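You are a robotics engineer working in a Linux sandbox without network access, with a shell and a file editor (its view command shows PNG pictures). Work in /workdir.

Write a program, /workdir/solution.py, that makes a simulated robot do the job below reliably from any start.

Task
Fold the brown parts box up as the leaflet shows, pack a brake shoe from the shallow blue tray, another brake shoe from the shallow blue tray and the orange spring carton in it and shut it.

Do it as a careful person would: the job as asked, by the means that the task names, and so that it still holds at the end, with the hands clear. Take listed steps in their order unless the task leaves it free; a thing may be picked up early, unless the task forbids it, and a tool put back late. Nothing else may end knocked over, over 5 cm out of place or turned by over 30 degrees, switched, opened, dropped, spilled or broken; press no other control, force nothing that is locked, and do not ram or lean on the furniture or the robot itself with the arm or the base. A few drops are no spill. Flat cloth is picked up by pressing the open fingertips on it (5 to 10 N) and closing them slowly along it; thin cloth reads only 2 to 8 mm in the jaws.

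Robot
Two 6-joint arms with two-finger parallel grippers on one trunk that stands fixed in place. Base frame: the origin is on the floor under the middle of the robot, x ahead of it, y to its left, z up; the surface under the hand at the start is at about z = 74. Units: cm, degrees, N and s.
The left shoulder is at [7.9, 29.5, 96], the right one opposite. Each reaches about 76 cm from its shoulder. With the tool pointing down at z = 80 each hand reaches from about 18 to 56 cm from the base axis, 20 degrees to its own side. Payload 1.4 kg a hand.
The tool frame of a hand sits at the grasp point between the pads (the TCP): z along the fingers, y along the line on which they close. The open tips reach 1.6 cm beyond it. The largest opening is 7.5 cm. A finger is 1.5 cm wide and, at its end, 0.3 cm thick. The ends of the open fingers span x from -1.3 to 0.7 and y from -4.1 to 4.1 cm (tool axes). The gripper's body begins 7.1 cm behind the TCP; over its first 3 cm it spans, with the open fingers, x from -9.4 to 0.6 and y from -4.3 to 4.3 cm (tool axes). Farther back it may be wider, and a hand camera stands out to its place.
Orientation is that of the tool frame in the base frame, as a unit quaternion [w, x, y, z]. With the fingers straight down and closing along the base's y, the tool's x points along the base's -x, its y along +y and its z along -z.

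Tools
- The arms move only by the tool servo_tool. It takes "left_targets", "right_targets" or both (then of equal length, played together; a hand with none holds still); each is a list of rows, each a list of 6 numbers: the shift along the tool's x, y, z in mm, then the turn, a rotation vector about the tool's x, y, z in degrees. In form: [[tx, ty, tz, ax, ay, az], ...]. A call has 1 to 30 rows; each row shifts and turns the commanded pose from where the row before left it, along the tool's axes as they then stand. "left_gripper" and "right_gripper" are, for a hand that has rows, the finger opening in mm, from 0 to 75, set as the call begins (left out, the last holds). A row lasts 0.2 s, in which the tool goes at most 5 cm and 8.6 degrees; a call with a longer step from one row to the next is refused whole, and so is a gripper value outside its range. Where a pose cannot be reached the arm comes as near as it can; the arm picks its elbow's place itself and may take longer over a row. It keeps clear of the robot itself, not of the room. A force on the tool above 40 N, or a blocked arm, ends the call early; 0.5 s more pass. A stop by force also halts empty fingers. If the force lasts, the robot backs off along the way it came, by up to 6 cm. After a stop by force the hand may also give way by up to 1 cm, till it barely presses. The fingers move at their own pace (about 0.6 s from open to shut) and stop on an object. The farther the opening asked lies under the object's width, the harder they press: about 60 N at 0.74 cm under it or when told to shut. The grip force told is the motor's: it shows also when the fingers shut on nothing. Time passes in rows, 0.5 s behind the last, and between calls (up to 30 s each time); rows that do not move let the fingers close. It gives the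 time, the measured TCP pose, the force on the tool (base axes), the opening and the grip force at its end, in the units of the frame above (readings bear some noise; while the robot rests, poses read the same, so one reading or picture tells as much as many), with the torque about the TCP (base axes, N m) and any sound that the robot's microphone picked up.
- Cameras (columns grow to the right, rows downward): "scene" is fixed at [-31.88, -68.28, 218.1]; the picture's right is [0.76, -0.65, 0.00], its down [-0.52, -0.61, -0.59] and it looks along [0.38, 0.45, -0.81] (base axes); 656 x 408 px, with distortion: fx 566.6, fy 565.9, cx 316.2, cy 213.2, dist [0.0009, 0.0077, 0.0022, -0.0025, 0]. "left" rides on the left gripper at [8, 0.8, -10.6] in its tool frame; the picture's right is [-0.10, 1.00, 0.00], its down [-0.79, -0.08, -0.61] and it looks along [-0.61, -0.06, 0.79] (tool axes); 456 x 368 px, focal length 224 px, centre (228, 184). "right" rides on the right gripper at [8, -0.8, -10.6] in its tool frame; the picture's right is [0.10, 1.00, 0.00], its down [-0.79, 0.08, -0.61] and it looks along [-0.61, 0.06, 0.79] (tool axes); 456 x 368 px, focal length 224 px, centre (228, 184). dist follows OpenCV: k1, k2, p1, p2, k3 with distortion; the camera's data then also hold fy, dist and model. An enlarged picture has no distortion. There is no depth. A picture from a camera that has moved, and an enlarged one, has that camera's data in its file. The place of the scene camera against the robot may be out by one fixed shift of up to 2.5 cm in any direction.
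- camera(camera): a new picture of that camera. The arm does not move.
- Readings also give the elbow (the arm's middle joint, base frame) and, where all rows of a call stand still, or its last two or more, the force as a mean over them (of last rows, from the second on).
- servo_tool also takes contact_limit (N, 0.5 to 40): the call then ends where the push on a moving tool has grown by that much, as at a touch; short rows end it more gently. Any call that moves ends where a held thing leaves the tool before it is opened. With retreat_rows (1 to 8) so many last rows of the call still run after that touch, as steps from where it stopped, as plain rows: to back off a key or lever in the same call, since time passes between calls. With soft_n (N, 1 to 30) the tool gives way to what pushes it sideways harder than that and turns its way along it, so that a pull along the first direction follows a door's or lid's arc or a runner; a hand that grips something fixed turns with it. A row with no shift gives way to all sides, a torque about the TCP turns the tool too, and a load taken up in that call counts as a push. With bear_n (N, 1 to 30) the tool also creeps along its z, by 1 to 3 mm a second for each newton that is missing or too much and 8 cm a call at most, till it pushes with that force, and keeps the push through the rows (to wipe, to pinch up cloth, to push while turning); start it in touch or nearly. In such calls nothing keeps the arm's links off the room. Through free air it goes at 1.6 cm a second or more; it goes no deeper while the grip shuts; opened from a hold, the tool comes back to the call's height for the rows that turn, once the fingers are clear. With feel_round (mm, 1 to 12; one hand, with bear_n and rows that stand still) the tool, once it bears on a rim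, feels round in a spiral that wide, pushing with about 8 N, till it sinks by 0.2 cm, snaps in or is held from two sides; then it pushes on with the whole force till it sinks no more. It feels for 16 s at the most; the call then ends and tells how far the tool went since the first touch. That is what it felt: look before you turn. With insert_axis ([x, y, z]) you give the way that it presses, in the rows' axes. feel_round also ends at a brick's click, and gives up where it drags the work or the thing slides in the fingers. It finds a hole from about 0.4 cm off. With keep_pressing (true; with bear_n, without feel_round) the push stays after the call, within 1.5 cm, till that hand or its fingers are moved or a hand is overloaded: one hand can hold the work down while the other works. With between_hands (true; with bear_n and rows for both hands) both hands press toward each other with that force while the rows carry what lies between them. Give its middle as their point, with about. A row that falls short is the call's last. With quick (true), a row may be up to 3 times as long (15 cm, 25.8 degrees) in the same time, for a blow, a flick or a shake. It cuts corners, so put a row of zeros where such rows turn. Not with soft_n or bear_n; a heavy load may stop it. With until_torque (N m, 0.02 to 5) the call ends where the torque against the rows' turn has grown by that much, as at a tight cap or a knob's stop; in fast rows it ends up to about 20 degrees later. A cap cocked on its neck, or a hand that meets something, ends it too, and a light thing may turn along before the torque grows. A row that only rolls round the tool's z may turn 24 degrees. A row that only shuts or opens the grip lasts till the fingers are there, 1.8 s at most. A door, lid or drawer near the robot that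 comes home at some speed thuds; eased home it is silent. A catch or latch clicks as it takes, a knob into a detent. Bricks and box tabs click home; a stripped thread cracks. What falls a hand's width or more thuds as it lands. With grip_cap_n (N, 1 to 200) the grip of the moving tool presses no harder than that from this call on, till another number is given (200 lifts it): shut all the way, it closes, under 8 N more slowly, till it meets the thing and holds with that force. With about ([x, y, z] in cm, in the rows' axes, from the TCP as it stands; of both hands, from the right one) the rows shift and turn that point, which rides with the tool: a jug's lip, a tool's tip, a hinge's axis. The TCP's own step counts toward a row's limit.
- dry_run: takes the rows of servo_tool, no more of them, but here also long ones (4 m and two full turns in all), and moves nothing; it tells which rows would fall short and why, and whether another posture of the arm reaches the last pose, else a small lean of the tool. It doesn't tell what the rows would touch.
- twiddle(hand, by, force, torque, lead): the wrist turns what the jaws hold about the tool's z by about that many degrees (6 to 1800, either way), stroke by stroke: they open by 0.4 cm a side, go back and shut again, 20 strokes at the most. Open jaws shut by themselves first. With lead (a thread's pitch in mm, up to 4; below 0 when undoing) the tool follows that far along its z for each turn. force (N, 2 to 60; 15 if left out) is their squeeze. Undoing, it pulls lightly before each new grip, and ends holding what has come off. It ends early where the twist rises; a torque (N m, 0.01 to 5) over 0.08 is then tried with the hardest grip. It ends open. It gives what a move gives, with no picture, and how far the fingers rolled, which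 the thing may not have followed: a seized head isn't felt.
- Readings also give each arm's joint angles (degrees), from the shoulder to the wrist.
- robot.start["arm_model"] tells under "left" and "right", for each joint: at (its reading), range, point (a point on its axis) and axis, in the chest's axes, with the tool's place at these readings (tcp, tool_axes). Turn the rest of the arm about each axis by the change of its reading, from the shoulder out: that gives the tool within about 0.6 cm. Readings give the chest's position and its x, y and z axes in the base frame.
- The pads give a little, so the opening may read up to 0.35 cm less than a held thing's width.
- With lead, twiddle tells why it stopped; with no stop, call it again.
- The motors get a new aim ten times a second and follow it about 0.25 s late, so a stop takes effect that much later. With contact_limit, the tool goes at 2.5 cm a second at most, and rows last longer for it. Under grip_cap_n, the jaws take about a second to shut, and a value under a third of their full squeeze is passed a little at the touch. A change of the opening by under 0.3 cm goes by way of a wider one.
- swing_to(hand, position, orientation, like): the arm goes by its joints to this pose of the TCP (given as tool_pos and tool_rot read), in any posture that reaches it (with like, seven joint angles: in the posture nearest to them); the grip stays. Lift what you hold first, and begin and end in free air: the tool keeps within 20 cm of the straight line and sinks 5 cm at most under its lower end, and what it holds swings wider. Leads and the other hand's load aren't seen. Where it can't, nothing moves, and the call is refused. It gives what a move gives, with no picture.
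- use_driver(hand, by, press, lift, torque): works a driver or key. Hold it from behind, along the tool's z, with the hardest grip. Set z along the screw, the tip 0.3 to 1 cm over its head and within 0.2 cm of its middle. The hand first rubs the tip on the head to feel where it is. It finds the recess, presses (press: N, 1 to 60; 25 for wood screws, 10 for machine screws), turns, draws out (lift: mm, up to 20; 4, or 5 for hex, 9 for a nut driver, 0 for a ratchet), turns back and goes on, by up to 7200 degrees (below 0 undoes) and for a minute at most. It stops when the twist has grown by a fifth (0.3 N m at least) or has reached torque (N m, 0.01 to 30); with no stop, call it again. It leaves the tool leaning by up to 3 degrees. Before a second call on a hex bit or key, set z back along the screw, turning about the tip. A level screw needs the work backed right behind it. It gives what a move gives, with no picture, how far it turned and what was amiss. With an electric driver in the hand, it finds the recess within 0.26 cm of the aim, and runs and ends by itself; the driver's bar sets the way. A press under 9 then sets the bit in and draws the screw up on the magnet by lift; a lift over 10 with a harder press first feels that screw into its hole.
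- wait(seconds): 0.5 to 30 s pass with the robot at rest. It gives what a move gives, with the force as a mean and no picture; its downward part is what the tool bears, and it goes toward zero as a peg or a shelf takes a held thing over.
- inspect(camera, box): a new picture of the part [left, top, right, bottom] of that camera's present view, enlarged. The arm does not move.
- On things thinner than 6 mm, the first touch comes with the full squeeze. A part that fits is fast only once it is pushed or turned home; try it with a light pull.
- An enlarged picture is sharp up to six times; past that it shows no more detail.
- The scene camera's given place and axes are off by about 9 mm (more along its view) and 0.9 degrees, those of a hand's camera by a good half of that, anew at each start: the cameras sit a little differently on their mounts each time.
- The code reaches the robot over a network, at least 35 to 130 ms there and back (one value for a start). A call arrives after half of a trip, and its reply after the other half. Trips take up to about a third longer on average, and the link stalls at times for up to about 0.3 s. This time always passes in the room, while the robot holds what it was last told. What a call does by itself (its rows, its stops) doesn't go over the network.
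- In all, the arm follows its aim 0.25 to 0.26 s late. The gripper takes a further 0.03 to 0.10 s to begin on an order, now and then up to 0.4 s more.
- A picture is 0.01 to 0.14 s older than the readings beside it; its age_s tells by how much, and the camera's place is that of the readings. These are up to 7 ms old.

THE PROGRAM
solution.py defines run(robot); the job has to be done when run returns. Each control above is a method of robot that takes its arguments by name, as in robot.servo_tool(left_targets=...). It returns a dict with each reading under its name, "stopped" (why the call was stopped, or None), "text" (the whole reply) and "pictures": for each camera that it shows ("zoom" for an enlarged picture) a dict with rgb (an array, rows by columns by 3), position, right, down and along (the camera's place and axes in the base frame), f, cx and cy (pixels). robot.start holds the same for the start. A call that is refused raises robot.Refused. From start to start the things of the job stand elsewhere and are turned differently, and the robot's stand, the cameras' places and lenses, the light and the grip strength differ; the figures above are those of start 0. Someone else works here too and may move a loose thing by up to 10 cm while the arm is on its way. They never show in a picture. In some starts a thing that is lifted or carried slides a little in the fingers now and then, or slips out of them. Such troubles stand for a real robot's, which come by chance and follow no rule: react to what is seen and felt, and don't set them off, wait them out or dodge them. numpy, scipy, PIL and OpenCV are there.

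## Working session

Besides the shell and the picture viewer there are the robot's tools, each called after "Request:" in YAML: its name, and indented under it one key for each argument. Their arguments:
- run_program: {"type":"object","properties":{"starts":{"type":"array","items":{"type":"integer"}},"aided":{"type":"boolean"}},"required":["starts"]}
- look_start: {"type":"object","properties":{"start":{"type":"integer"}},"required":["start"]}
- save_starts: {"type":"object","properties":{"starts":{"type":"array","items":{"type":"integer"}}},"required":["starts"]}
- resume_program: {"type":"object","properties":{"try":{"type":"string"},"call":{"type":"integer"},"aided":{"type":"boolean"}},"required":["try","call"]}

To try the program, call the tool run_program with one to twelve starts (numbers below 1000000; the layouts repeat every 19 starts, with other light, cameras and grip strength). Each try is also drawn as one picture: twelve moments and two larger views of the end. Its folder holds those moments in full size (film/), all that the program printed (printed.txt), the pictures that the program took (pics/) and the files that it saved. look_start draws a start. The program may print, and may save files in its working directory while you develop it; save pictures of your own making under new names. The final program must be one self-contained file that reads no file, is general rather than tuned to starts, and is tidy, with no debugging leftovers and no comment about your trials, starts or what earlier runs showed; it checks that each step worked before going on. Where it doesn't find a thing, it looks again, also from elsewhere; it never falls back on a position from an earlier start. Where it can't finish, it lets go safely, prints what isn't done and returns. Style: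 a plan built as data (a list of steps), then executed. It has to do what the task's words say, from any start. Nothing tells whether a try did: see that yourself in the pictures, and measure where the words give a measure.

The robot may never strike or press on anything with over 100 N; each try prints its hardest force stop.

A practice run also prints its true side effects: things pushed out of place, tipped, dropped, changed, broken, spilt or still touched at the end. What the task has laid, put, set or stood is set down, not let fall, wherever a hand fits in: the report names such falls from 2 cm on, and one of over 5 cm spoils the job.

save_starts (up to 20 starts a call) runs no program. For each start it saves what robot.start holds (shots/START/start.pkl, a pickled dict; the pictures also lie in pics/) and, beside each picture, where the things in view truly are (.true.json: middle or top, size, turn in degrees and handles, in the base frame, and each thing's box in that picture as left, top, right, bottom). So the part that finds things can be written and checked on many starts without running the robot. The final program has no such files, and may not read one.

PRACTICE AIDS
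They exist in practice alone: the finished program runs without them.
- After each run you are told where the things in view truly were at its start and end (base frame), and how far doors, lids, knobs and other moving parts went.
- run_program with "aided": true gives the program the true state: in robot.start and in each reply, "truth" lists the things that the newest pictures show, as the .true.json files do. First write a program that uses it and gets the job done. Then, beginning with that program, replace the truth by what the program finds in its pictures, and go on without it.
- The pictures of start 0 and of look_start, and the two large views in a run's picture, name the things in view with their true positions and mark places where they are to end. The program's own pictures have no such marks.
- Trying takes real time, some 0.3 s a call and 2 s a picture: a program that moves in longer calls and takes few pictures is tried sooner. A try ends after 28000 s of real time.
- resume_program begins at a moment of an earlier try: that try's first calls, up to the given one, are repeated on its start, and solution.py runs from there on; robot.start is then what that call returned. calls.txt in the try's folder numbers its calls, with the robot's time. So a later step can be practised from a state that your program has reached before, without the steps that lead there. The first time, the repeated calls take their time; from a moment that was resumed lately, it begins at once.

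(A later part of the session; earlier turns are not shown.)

View /tmp/m.png

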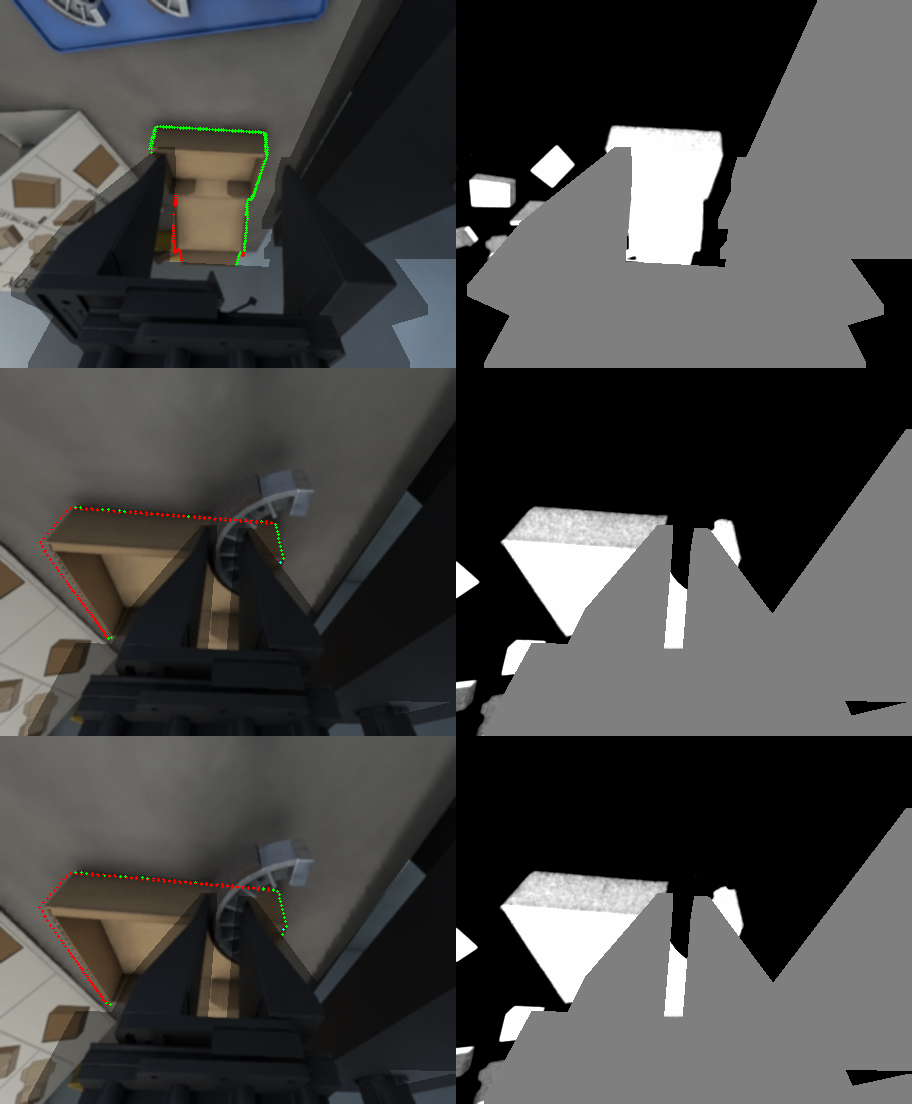

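```bash
cd /workdir; ls; wc -l s/*; cat s/d_eye.py
```

```text
__pycache__
b.py
ed.py
exp
fake.py
go.sh
last.sh
lg.py
lg.sh
lib.py
log.txt
mk.sh
mont.py
mx.sh
old
pics
pv.py
runs
s
s_091
s_094
s_099
s_100
s_102
shots
sm.py
solution.py
src
st.py
start0
tr.py
v
  156 s/a_geom.py
  198 s/b_arm.py
  174 s/c_box.py
  290 s/d_eye.py
  336 s/e_job.py
  351 s/f_two.py
  251 s/g_pack.py
   63 s/p_plan.py
   99 s/z_dev.py
 1918 total


# ---------------------------------------------------------------- seeing

CAMERA_MOUNT = {'left': ((7.97, 0.785, -10.68), (-28.47, -31.37, 91.78)),
                'right': ((7.95, -0.786, -10.71), (-30.56, -27.71, 81.11))}
CARD_COLOUR = (1.195, 1, 0.737)
JOINT_SCATTER = np.array([0.08, 0.08, 0.1, 0.2, 0.2, 0.2])  # degrees that the arm's model leaves open


def sample(picture, spots):
    """The picture's values at `spots` (rows by columns by 2), and zero outside it."""
    return cv2.remap(picture, spots.astype(np.float32), None, cv2.INTER_LINEAR) if spots.size else spots[..., 0]


class View:
    """A new picture of a hand's camera, or of a `part` of it, and what its pixels show."""

    def __init__(self, arm, part=None, clutter=()):
        reply = arm.robot.inspect(camera=arm.name, box=part) if part else arm.robot.camera(camera=arm.name)
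        picture = reply['pictures']['zoom' if part else arm.name]
        offset, turn = CAMERA_MOUNT[arm.name]
        axes = from_rotvec(rotvec(np.column_stack([picture[key] for key in ('right', 'down', 'along')]))) @ from_rotvec(turn).T
        arm.read = picture['position'] - axes @ offset, axes
        self.arm, self.joints, self.clutter = arm, arm.joints(arm.aim), clutter
        self.focal, self.centre = picture['f'], np.array([picture['cx'], picture['cy']]) - 0.5
        self.rgb = cv2.GaussianBlur(np.asarray(picture['rgb'], np.float32), (0, 0), 0.7)
        self.size = self.rgb.shape[:2]
        self.place(arm.errors)

    def pose(self, errors):
        position, axes = self.arm.pose_at(self.joints, errors)
        offset, turn = CAMERA_MOUNT[self.arm.name]
        return position + axes @ (offset + errors[9:12]), axes @ from_rotvec(errors[12:]) @ from_rotvec(turn)

    def place(self, errors):
        self.position, self.axes = self.pose(errors)

    def sway(self):
        """The camera's shift and turn for a change in each of the arm's errors."""
        position, axes = self.pose(self.arm.errors)
        poses = [self.pose(self.arm.errors + change) for change in 0.01 * np.eye(15)]
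        return 100 * np.array([[*(p - position), *np.radians(rotvec(a @ axes.T))] for p, a in poses]).T

    def project(self, points):
        seen = (points - self.position) @ self.axes
        return seen[..., :2] / np.maximum(seen[..., 2:], 1.0) * self.focal + self.centre

    def rays(self, spots):
        return (spots - self.centre) / self.focal @ self.axes[:, :2].T + self.axes[:, 2]

    def on_level(self, spots, height):
        rays = self.rays(spots)
        return self.position + rays * (height - self.position[2]) / np.minimum(rays[..., 2:], -0.01)

    def slopes(self, points, ways):
        """How far the points' pictures move along `ways` as the points move, and as the arm's errors change."""
        seen = (points - self.position) @ self.axes
        tilt = -np.sum(ways * seen[:, :2], axis=1) / seen[:, 2]
        gradients = np.column_stack([ways, tilt]) @ self.axes.T * self.focal / seen[:, 2:]
        return gradients, -np.column_stack([gradients, np.cross(points - self.position, gradients)]) @ self.sway

    def cover(self, solids):
        mask = np.zeros(self.size, np.uint8)
        for solid in solids:
            if ((solid - self.position) @ self.axes[:, 2]).max() > 1:
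                cv2.fillConvexPoly(mask, cv2.convexHull((self.project(solid) * 16).astype(np.int32)), 1, shift=4)
        return mask

    def free(self):
        """1 where neither the robot nor the solids of `clutter` are in the way."""
        solids = list(self.clutter)
        for arm in (self.arm, self.arm.other):
            position, axes = arm.pose_at(arm.joints(arm.aim), arm.errors)
            parts = [(FINGER + Y * arm.opening / 2) * (1, side, 1) for side in (1, -1)] + [PALM - 0.9 * UP] + arm.load
            if arm is not self.arm:
                parts += [WRIST, CAMERA]
                joints = Chain(arm.side, arm.joints()).points
                solids += [np.vstack([CUBE * 5 + a, CUBE * 5 + b]) for a, b in zip(joints[2:4], joints[3:5])]
            solids += [position + part @ axes.T for part in parts]
        hidden = self.cover(solids)
        for height in (SHELF[2], SHELF[3] + 4):
            points = self.on_level(np.indices(self.size[::-1]).T, min(height, self.position[2]))
            hidden[(points[..., 0] < SHELF[0] + 2) & (np.abs(points[..., 1]) < SHELF[1] + 4)] = 1
        return 1 - cv2.dilate(hidden, np.ones((11, 11))).astype(np.float32)

    def colours(self):
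        """Red, green and blue without the camera's cast; till that is known from the card, the gripper counts as grey."""
        body = self.rgb[-45:-10, 170:290].mean(axis=(0, 1)) + 2
        return cv2.split((self.rgb + 2) * (body[1] / body if self.arm.balance is None else self.arm.balance))

    def learn_cast(self, shape):
        inside = cv2.erode(self.cover(shape.solids()), np.ones((15, 15))) * self.free > 0
        if self.arm.balance is None and inside.sum() > 8000:
            cast = (np.median(self.rgb[inside], axis=0) + 2) / CARD_COLOUR
            self.arm.balance = np.float32(cast[1] / cast)

    def tint(self):
        """How much a pixel leans to red rather than blue, and to green rather than either."""
        red, green, blue = np.log(self.colours)
        return red - blue, green - (red + blue) / 2

    def card(self):
        """From 1 for card to -1 for anything else, and 0 where the robot is in the way."""
        warm, green = self.tint
        off_hue = np.abs(green - 0.11 * warm) - 0.07 - 0.09 * warm
        typical = np.median(np.append(warm[(warm > 0.33) & (off_hue < 0) & (self.free > 0)], [0.46] * 500))
        return np.clip(np.minimum((warm - min(typical, 0.58) + 0.17) / 0.11, -off_hue / 0.04), -1, 1) * self.free

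    def flutes(self):
        """Up to 1 on the dark flutes that show in the card's cut edges."""
        dark = cv2.morphologyEx(np.log(self.colours[0] + 10), cv2.MORPH_BLACKHAT, np.ones((7, 7)))
        near_card = cv2.dilate(self.card, np.ones((5, 5))) > 0
        return np.tanh(cv2.GaussianBlur(dark * near_card * self.free, (0, 0), 1.2) / 0.3)

    def rims(self, shape):
        """The rim points that make the box's outline and those whose cut edge shows: numbers, places, ways out."""
        sight = self.position - shape.points
        distance = np.linalg.norm(sight, axis=1)
        facing, flat = (np.sum(sight * way, axis=1) / distance for way in (shape.outs, shape.normals))
        points = shape.points + shape.normals * (np.sign(flat) * (facing < 0) * CARD / 2)[:, None]
        spots = self.project(points)
        ways = (self.project(points + 0.1 * np.cross(shape.normals, shape.outs)) - spots) @ [[0, 1], [-1, 0]]
        ways *= (np.sign(flat) / (np.linalg.norm(ways, axis=1) + 1e-9))[:, None]
        seen = np.flatnonzero((sample(self.free, spots[None])[0] > 0.99) & (sight @ self.axes[:, 2] < -5))
        beyond = [shape.reach(self.position, self.rays(spots[seen] + gap * ways[seen])) for gap in (1.5, 4)]
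        cut = seen[BLANK.cut[seen] & (facing * CARD * self.focal / distance > 1.2)[seen]]
        cut = cut[(points[cut, 2] > TABLE + 1) & (shape.reach(self.position, -sight[cut]) > 1 - 0.3 / distance[cut])]
        return seen[np.isinf(beyond).all(axis=0)], cut, points, ways

    def mismatch(self, shape):
        """Less, the more card the shape covers and the more flutes lie on its cut edges."""
        _, cut, points, _ = self.rims(shape)
        lengths = BLANK.SPACING * self.focal / np.linalg.norm(points[cut] - self.position, axis=1)
        flutes = (sample(self.flutes, self.project(points[cut])[None])[0] - 0.3) @ lengths
        return -(float(np.sum(self.card[self.cover(shape.solids()) > 0])) + 4 * flutes) / 40

    def edges(self, shape, span):
        """Seeks the rims up to `span` pixels from where they should be: their numbers, places, ways out and offsets."""
        outline, cut, points, ways = self.rims(shape)
        steps = np.arange(-span, span + 1.0)

        def across(picture, which, offsets):
            return sample(picture, self.project(points[which])[:, None] + ways[which, None] * offsets[..., None])

        fall = sum(across(self.card, outline, steps - gap) - across(self.card, outline, steps + gap)
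                   for gap in (0.5, 1.5, 2.5, 3.5)) / 8
        best = np.argmax(fall - 0.2 * (steps / span) ** 2, axis=1)
        brown = across(self.colours[0] - 1.08 * self.colours[2], outline, steps[best, None] + np.arange(-3, 4))
        share = np.clip((brown - brown[:, -1:]) / np.maximum(brown[:, :1] - brown[:, -1:], 3), -0.2, 1.2)
        sharp = np.take_along_axis(fall, best[:, None], 1)[:, 0] > 0.6
        offsets = (steps[best] - 3.5 + share.sum(axis=1))[sharp]

        cut = np.setdiff1d(cut, outline)
        dark = across(self.flutes, cut, steps) - 0.2 * (steps / span) ** 2
        nearby = steps[np.argmax(dark, axis=1), None] + np.arange(-2, 3)
        weights = across(self.flutes, cut, nearby) ** 4 + 1e-9
        fluted = dark.max(axis=1, initial=0) > 0.35
        which = np.concatenate([outline[sharp], cut[fluted]])
        return which, points[which], ways[which], np.append(offsets, np.average(nearby, 1, weights)[fluted])

    def agreement(self, shape):
        """The share of card in what the shape covers, the share of its outline that is seen, and that outline's length."""
        covered = self.card[cv2.erode(self.cover(shape.solids()), np.ones((3, 3))) * self.free > 0]
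        outline, (which, _, _, offsets) = self.rims(shape)[0], self.edges(shape, 4)
        return np.array([np.sum(covered > -0.5), covered.size, np.isin(which[np.abs(offsets) < 2], outline).sum(), outline.size])


class Sight:
    """Fits the box, and at first also the arms' errors, to what the hands' cameras show."""
    ARM_DOUBTS = np.array([0.45] * 3 + [2.2] * 3 + [0.4, 0.4, 0.25] + [0.5] * 3 + [0.35, 0.35, 1.0])

    def __init__(self, box, arms):
        self.box, self.arms = box, arms
        self.places = {arm.name: len(STATE) + 15 * index + np.arange(15) for index, arm in enumerate(arms)}
        self.spread = np.diag(np.concatenate([box.doubts, self.ARM_DOUBTS, self.ARM_DOUBTS]) ** 2)

    def belief(self):
        return np.concatenate([self.box.values] + [arm.errors for arm in self.arms])

    def believe(self, values, spread):
        self.box.values, self.box.doubts = values[:len(STATE)], np.zeros(len(STATE))
        self.spread = spread[:len(self.spread), :len(self.spread)]
        for arm in self.arms:
            arm.errors = values[self.places[arm.name]]

    def settle(self):
        """Takes the arms' errors as known from now on."""
        self.spread[len(STATE):] = self.spread[:, len(STATE):] = 0

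    def fingertips(self, arm):
        """Finds how the camera sits on the hand from where the open fingertips show in front of the card."""
        view = View(arm, [114, 92, 342, 276])
        position, axes = arm.pose_at(view.joints, arm.errors)
        points, offsets = [], []
        for side in (1, -1):
            points += [position + axes @ (0.61, side * (arm.opening / 2 + 0.15), 1.5)] * 2
            spot = view.project(points[-1])
            finger = view.cover([position + (FINGER + Y * arm.opening / 2) * (1, side, 1) @ axes.T])
            near = cv2.getRectSubPix(view.rgb.max(axis=2), (201, 201), tuple(spot.round()))
            likeness = cv2.matchTemplate(np.log(near + 5), cv2.getRectSubPix(np.float32(finger), (61, 61), tuple(spot.round())),
                                         cv2.TM_CCOEFF_NORMED)
            least, _, (left, top), _ = cv2.minMaxLoc(likeness)
            window = near[top + 10:top + 51, left + 15:left + 46]
            dark = np.uint8(window < np.percentile(window, (3, 70)).mean())
            rows, columns = np.nonzero(cv2.morphologyEx(dark, cv2.MORPH_OPEN, np.ones((3, 3))))
            if least > -0.74 or not rows.size or rows.min() == 0:
                raise Trouble(f'the {arm.name} fingertips do not show')
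            offsets += list(spot.round() - spot + (left - 85 + columns[rows < rows.min() + 4].mean(), top - 90 + rows.min()))
        slopes = np.zeros((4, len(self.spread)))
        slopes[:, self.places[arm.name][9:]] = view.slopes(np.array(points), np.vstack([np.eye(2)] * 2))[1][:, 9:]
        gain = self.spread @ slopes.T @ np.linalg.inv(slopes @ self.spread @ slopes.T + 0.8 ** 2 * np.eye(4))
        self.believe(self.belief() + gain @ offsets, self.spread - gain @ slopes @ self.spread)

    @staticmethod
    def search(views, start, doubts):
        """Tries other values for what is in much doubt, in ever finer steps; gives the best and their mismatch."""
        def cost(values):
            shape = Shape(values)
            return sum(view.mismatch(shape) for view in views) + np.log1p(((values - start) / (doubts + 0.01)) ** 2).sum()

        best, least = start, cost(start)
        moves = [(index, step * (1, 1, 3)[index], 2) for step in (4, 2, 1, 0.5) for index in range(3) if step < doubts[0]]
        folds = [(index, 4, int(doubts[index] * 0.6)) for index in range(3, len(STATE)) if doubts[index] > 5]
        for index, step, count in moves + folds + moves[-6:]:
            for values in best + np.outer(np.arange(-count, count + 1) * step, np.eye(len(STATE))[index]):
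                mismatch = cost(values) if possible(values)[index] == values[index] else least
                if mismatch < least:
                    best, least = values, mismatch
        return best, least

    def refine(self, views, start, doubts):
        """Moves the rims onto the edges in the views, weighed against what was believed; gives values and spread."""
        size = len(self.spread)
        prior = np.append(self.belief(), np.zeros(6 * len(views)))
        spread = np.diag(np.concatenate([doubts, np.zeros(30), *[JOINT_SCATTER] * len(views)]) ** 2)
        loose = np.append(self.box.loose, np.ones(30))
        spread[:size, :size] += self.spread * np.outer(loose, loose)
        values = np.concatenate([start, prior[len(STATE):]])
        for span in (30, 20, 12, 8, 5, 4, 4, 0):
            for index, view in enumerate(views):
                view.place(values[self.places[view.arm.name]] + np.append(values[size + 6 * index:][:6], np.zeros(9)))
            if not span:
                break
            shape, normal, pull = Shape(values), 0, 0
            for index, view in enumerate(views):
                which, points, ways, offsets = view.edges(shape, span)
                gradients, by_errors = view.slopes(points, ways)
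                slopes = np.zeros((len(which), len(prior)))
                slopes[:, :len(STATE)] = shape.slopes(which, gradients)
                slopes[:, self.places[view.arm.name]] = by_errors
                slopes[:, size + 6 * index:size + 6 * index + 6] = by_errors[:, :6]
                weighed = slopes.T / (2 + 2 * (5 * offsets / span) ** 2)
                normal, pull = normal + weighed @ slopes, pull + weighed @ (offsets + slopes @ (values - prior))
            narrowed = np.linalg.solve(np.eye(len(prior)) + spread @ normal, spread)
            values = possible(prior + narrowed @ pull)
        return values, narrowed

    def guesses(self, doubts):
        """Values to start a search from, with their doubts: what is believed, then ever bolder guesses."""
        values = self.box.values
        moved = np.append(np.maximum(doubts[:3], (6, 6, 15)), doubts[3:])
        yield values, doubts
        yield values, moved
        yield values, np.maximum(moved, np.append(ZERO, 1 + 9 * (np.abs(values[3:]) > 8)) * self.box.loose)
        for angles in RESTING:
            if doubts[STATE.index(next(iter(angles)))] > 5:
                yield np.array([angles.get(key, value) for key, value in zip(STATE, values)]), moved

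    def fit(self, views, doubts):
        """Takes up what the views show, if the box's model can be made to agree with them."""
        least, best = 0.6, None
        for count, (start, breadth) in enumerate(self.guesses(doubts)):
            values, spread = self.refine(views, self.search(views, start, breadth)[0], breadth)
            card, covered, found, outline = sum(view.agreement(Shape(values)) for view in views)
            if card > 0.9 * covered and found > max(least * outline, 25):
                least, best = found / outline + 0.05, (values, spread)
            if outline - found < max(0.14 * outline, 50) and (best or count > 1):
                break
        if best:
            self.believe(*best)
            for view in views:
                view.learn_cast(Shape(self.box.values))
        return bool(best)
```

```bash
cd /workdir; cat s/e_job.py
```

```text
# ---------------------------------------------------------------- the workplace

class Bench:
    """The two arms, the box and the sight of it."""

    def __init__(self, robot):
        self.robot, self.box = robot, Box()
        self.arms = self.left, self.right = Arm(robot, 'left'), Arm(robot, 'right')
        self.left.other, self.right.other = self.right, self.left
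        self.sight = Sight(self.box, self.arms)
        self.found_x = None
        self.packed = []  # the footprints of the parts in the box

    def look(self, *arms, drift=1.0):
        """Brings the belief about the box up to date; gives how far it had moved."""
        before = self.box.values[:3].copy()
        parts = [np.array([self.box.place((u, v, w)) for u, v in body for w in (CARD, 2.4)]) for body in self.packed]
        views = [View(arm, clutter=parts) for arm in arms or self.arms]
        folded = np.abs(self.box.values[3:]) > 8
        doubts = np.maximum(self.box.doubts, drift * np.array([0.6, 0.6, 2, *(0.3 + 1.2 * folded)]))
        if not self.sight.fit(views, doubts * self.box.loose):
            raise Trouble('the box does not look as it should')
        return np.linalg.norm((self.box.values[:3] - before) / (1, 1, 4))

    def hover(self, arm, aim_now, grip=None):
        """Goes to a place over the box and looks, till the box has stayed where it was."""
        for _ in range(4):
            arm.travel(aim_now(), grip=grip)
            if self.look() < 1.5:
                return
        raise Trouble('the box does not lie still')

    def watch(self):
        """Takes the right hand out of the way, to where its camera sees the whole box."""
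        tip = np.array([31, -13, TABLE + 20])
        toward = unit((self.box.place(ZERO) - tip) * (1, 1, 0) + 15 * Y)
        self.right.travel(Aim(tip, axes_from(toward * sin(24) - UP * cos(24), -toward)), height=14, grip=7.5)

    def allowed(self, place, nearer=4.5):
        """The place, but at most so much `nearer` to the table's edge than the box was found."""
        return max(place[0], self.found_x - nearer), place[1], place[2]

    def hold(self, arm, spot, z, push, x=-UP, grip=0.0):
        """Presses the blank onto the table with the fingertips."""
        down = self.box.aim((*spot, CARD), z, x)
        arm.travel(down.shifted(0.6 * UP), grip=grip)
        arm.pinning = True
        arm.move(down.pushing(-3 * UP), down.pushing(-push * UP), pace=0.12)

    @staticmethod
    def lift_off(arm, by):
        arm.pinning = False
        if arm.aim.force.any():
            arm.move(arm.aim.pushing(ZERO), arm.aim.shifted(by))

    def let_go(self):
        for arm in sorted(self.arms, key=lambda arm: arm.pinning):
            if arm.in_step and arm.aim.force.any():
                with contextlib.suppress(Trouble):
                    arm.move(arm.aim.shifted(ZERO))
            arm.loosen()
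            arm.recover()

    def survey(self):
        """Takes both hands up and looks for the box, from one place after another."""
        self.watch()
        if self.box['back wall'] > 12:
            go_over_lid(self.left, self.box)
            with contextlib.suppress(Trouble):
                return self.look()
        height = self.box.height() + 5
        for shift in ((0, 8), (0, 20), (5, 0), (0, 32)):
            x, y = np.clip(self.box.values[:2] + shift, (29, 10), (41, 50))
            lookout = Aim(np.array([x, y, TABLE + max(18, height)]), axes_from((x - 33) / 30 * X - UP, -X))
            with contextlib.suppress(Trouble):
                self.left.travel(lookout, height=height, grip=7.5)
                return self.look()
        raise Trouble('the box is not to be made out')


class Step:
    """A part of the job, which `act` does and `done` checks; `at` is where the box has to lie for it."""
    at = None

    def __init__(self, bench, **settings):
        self.bench, self.box, self.left, self.right = bench, bench.box, bench.left, bench.right
        self.finished = False
        vars(self).update(settings)

    def done(self):
        return self.finished

    def misplaced(self):
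        return self.at and np.any(np.abs(self.box.values[:3] - self.bench.allowed(self.at)) > (2.2, 2.5, 7))

    def prepare(self):
        if self.misplaced():
            for arm in self.bench.arms:
                self.bench.lift_off(arm, 4 * UP)
            self.bench.watch()
            Fetch(self.bench, panel='right side', along=ZERO, camera=Y, place=self.at).act()

    def wait(self, seconds):
        self.bench.robot.wait(seconds=seconds)


class FindBox(Step):
    LOOKOUTS = [(30, 16), (30, 34), (36, 24), (30, 50), (32, 2)]

    def act(self):
        self.right.travel(Aim(np.array([30, -24, TABLE + 20]), axes_from(-UP, -X)), grip=7.5)
        views = []
        for x, y in self.LOOKOUTS:
            self.left.travel(Aim(np.array([x, y, TABLE + 23]), axes_from(-UP, -X)), grip=7.5)
            views.append(View(self.left))
            if len(views) > 1 and self.match(views):
                self.bench.found_x, self.finished = self.box['x'], True
                return

    def match(self, views):
        """Tries the blank at every turn on the card that lies within reach."""
        card = np.vstack([view.on_level(np.argwhere(cv2.erode(view.card, np.ones((25, 25))) > 0)[:, ::-1], TABLE)
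                          for view in views])
        card = card[np.linalg.norm(card - arm_base(1), axis=1) < 70]
        if len(card) < 500:
            return False
        doubts, guesses = np.array([6, 6, 15] + [0] * (len(STATE) - 3)), []
        for yaw in range(-180, 180, 15):
            middle = np.median(card, axis=0) - rot(UP, yaw) @ (0, 7, 0)
            guesses.append(np.array([*middle[:2], yaw, *self.box.values[3:]]))
        guesses.sort(key=lambda values: sum(view.mismatch(Shape(values)) for view in views))
        self.box.values = min((Sight.search(views, guess, doubts) for guess in guesses[:6]), key=lambda fit: fit[1])[0]
        return self.bench.sight.fit(views, doubts)


class Calibrate(Step):
    """Learns how an arm and its camera differ from their readings, from views of the box in many postures."""
    POSTURES = [(0, 0, 0, 18), (0, 0, 25, 10), (0, 30, 5, 14), (-45, 0, -15, 16), (-85, 0, 0, 12), (-85, 35, 0, 14),
                (-85, -35, 0, 14), (0, -30, 5, 14), (0, 0, -15, 20), (45, 0, 20, 16), (80, 0, 0, 12), (80, 35, 0, 14),
                (80, -35, 0, 14)]

    def act(self):
        arm = getattr(self.bench, self.hand)
        if arm is self.right:
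            self.left.travel(self.box.aim((-2, 24, 16), -UP, -X), grip=7.5)
        over = self.box.place((0, self.over, 5)) + 3 * self.camera
        self.over += 1.5
        arm.travel(Aim(np.maximum(over, (29, -np.inf, 0)), axes_from(-UP, self.camera)), grip=7)
        self.bench.sight.fingertips(arm)
        seen = 0
        for turn, sway, nod, height in self.POSTURES:
            axes = rot(UP, turn * arm.side + self.turned) @ axes_from(-UP, -X) @ rot(X, sway) @ rot(Y, -nod)
            sight = axes @ (-0.3, 0, 1)
            camera = self.box.place((0, self.middle, 0)) + sight * (height + 12) / sight[2]
            aims = [Aim(camera + shift * X + back * arm.side * Y, axes, np.array([8, 0, -10.7]))
                    for back in (0, 5, 10, 15) for shift in (0, 4, -4, 8, 12)]
            aim = next((aim for aim in aims if arm.room(aim, grip=7.5) > 5 and self.clear(aim)), None)
            if aim:
                with contextlib.suppress(Trouble):
                    arm.travel(aim, grip=7.5)
                    self.bench.look(arm, drift=0)
                    seen += 1
        self.finished = seen >= 6
        self.bench.watch()
        if self.finished and arm is self.right:
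            self.bench.sight.settle()

    def clear(self, aim):
        """Whether the hand stays between the robot's shelf and the far edge of the blank."""
        x, _, z = (aim.about(ZERO) + np.vstack([HAND, TIP]) @ aim.axes.T).T
        return aim.point[0] > SHELF[0] - 2 and x.max() < max(self.bench.found_x + 14, 46) and z.min() > TABLE + 8


# ---------------------------------------------------------------- folding with one hand

GRIPPABLE = 40  # the least angle at which shutting the jaws sets a panel upright


class Crease(Step):
    """Work of the left hand on a panel that is hinged to a part lying flat on the table."""
    lean, dwell = ZERO, 3

    def __init__(self, bench, **settings):
        super().__init__(bench, **settings)
        panel = PANELS[self.panel]
        self.out = np.array([*panel.out, 0.0])
        self.spot = np.array([*panel.crease, 0.0]) + self.along
        self.depth = next(depth for depth in np.arange(1, 6, 0.02) if BLANK.panel_at(self.spot + depth * self.out) == 255)
        self.outer = np.sign(axes_from(-UP, self.camera)[:, 1] @ self.out)
        self.held_at = 0.0
        self.drops = itertools.cycle((0.27, 0.35, 0.2))  # how much lower the outer fingertip lands than the inner one

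    def aim(self, out, up, tilt=0, finger=0, down=0, inward=0):
        """The tips `out` from the crease, pointing outward by `tilt`; `finger` moves the point toward the outer one."""
        return self.box.aim(self.spot + self.out * out + UP * up, self.out * sin(tilt) - UP * cos(tilt) + self.lean,
                            self.camera, TIP + Y * self.outer * finger, -down * UP - inward * self.out)

    def tips(self):
        offset = self.box.local(self.left.present(self.left.aim).point) - self.spot
        return offset @ self.out, offset[2]

    def hover(self):
        self.bench.hover(self.left, lambda: self.aim(1, 9), grip=6.5)

    def stroke(self):
        """Pins the crease with one fingertip, clamps the panel's edge with the other and rolls the edge up."""
        arm, aim, angle = self.left, self.aim, max(self.box[self.panel], 0)
        squeeze, push, inward, drop = (14, 16, 2.5, next(self.drops)) if angle < 10 else (11, 13, 0, 0.18)
        span, top = self.depth * cos(angle), min(50, 78 - angle)
        start = -math.degrees(drop / span)
        while top > 25 and arm.room(*[aim(out, up, top, -span / 2, 10) for out, up in ((0.1, 0.25), (-1, -3))], grip=span) < 2:
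            top -= 1
        arm.move(aim(span / 2, 1.2 + self.depth * sin(angle), start), grip=span + 1.6)
        arm.move(aim(span / 2, 0.7, start), pace=1)
        arm.move(aim(span / 2, 0.12, start, down=3), pace=0.12, rest=1)
        arm.move(grip=span - 0.1)
        arm.move(aim(0.1, 0.25, start, -arm.opening / 2, push, inward), pace=1)
        arm.move(grip=arm.opening - 0.7, cap=squeeze, rest=1)
        inner = -arm.opening / 2
        self.box.expect(self.panel, angle + 15, 12)
        arm.move(*[aim(0.1, 0.25, tilt, inner, min(push + 2, 7.5 / sin(tilt)), inward * max(0, 1 - tilt / 30))
                   for tilt in np.linspace(2, top, 5)], pace=0.9)
        self.wait(self.dwell)
        arm.move(aim(0.1, 0.25, top - 24, inner, 13), pace=1.4)
        arm.move(aim(0.1, 0.45, top - 24, inner), grip=arm.opening + 0.35)
        arm.move(aim(span / 2 - 1.5, self.depth + 1, top - 34), grip=span + 1)

    def grip(self):
        """Shuts the jaws on a panel that stands off the table, which sets it upright between them."""
        arm, angle = self.left, self.box[self.panel]
        height = np.interp(angle, (36, 48, 62), (0.8, 1.1, 1.7))
        edge, inner = self.depth * cos(angle), height * cos(angle)
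        arm.move(self.aim((edge + inner) / 2, self.depth + 1.2), grip=abs(edge - inner) + 2.4)
        arm.move(self.aim((edge + inner) / 2, height * sin(angle) + 0.2), pace=1.5)
        self.box.expect(self.panel, max(angle, 50), 10)
        if angle < 56:
            arm.move(grip=0, cap=26, rest=4)
        if angle >= 48 or arm.opening < 1.2:
            arm.move(grip=0, rest=1)
        if arm.opening > 1.2:
            raise Trouble(f'the jaws did not shut on the {self.panel}')
        self.held_at = self.tips()[1] - CARD / 2

    def carry(self, place, **bounds):
        """Draws the box over the table by the gripped panel."""
        for key, value, doubt in zip(POSE, self.bench.allowed(place, **bounds), (1.5, 1.5, 5)):
            self.box.expect(key, value, doubt)
        self.left.move(self.aim(0, self.held_at + 0.25), pace=1.5)

    def roll(self, peak, moment, seconds):
        """Turns the gripped panel about its crease to `peak` and back; the box slides to where the wrist allows that."""
        def turned(tilt, down, twist, slide):
            aim = self.aim(slide - self.held_at * sin(tilt), CARD / 2 + self.held_at * cos(tilt), tilt, down=down)
            return aim._replace(twist=self.box.way(np.cross(self.out, UP)) * twist)

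        top, slide = peak - 90, 0
        for _ in range(2 * self.slide):
            if self.left.solve(turned(top + 6, 5, moment, slide))[1] < 1:
                slide += 0.5 * (self.left.clearance(*[turned(top * share, 5, moment, slide + 0.5) for share in (0.6, 1)]) > 0.7)
        while top > 20 and self.left.solve(turned(top, 9 * moment, moment, slide))[1] < 1:
            top -= 1
        self.box.expect(self.panel, max(self.box[self.panel], SET * (top + 90)), 12)
        self.box.doubt(POSE, 1.5)
        for name, panel in PANELS.items():
            if panel.parent == self.panel:
                self.box.expect(name, min(self.box[name], -0.33 * top), 8)
            elif panel.parent == PANELS[self.panel].parent and panel.out[0] == -self.out[0] and self.box[name] > 8:
                self.box.doubt([name], 10)
        self.left.move(*[turned(top * share, 2 + (9 * moment - 2) * share ** 2, moment * (0.25 + 0.75 * share),
                                slide * min(1, 1.8 * share)) for share in np.linspace(0, 1, 10)[1:]], pace=1.4, rest=1)
        self.wait(seconds)
        self.left.move(*[turned(top * share, 2 + 2 * share, 0.4 * share, slide * min(1, 1.8 * share))
                         for share in np.linspace(1, 0, 9)[1:]], pace=1.5)

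    def release(self):
        self.left.move(self.aim(0, self.held_at + 0.5), self.aim(0, 8), grip=3, pace=1.5)


class Crack(Crease):
    """Breaks a crease in, so that its panel stands off the table."""
    least = GRIPPABLE

    def done(self):
        return self.box[self.panel] >= self.least

    def act(self):
        self.hover()
        for _ in range(5):
            if self.box[self.panel] < self.least:
                self.stroke()
                self.hover()


class Fetch(Crack):
    """Draws the box by a panel to a `place`, if its left side lies too near the robot."""

    def done(self):
        return self.finished or self.box.place((*PANELS['left side'].crease, 0))[0] > 28.5

    def act(self):
        super().act()
        if super().done():
            self.grip()
            self.carry(self.place)
            self.release()
            self.hover()
            self.finished = True


class FoldUp(Crease):
    """Folds a panel so far over that it springs back to upright."""
    peak, least = 154, 86

    def done(self):
        return self.box[self.panel] >= self.least

    def act(self):
        self.hover()
        for _ in range(10):
            if self.done():
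                return
            if self.box[self.panel] < GRIPPABLE:
                self.stroke()
            else:
                self.grip()
                self.carry(self.place, nearer=8)
                if 1.2 < self.held_at < 2.3:
                    self.roll(self.peak, self.moment, 8)
                    self.least = max(self.least - 4, 78)
                else:
                    self.roll(118, 0.4, 0.5)
                self.carry(self.leave)
                self.release()
            self.hover()
```

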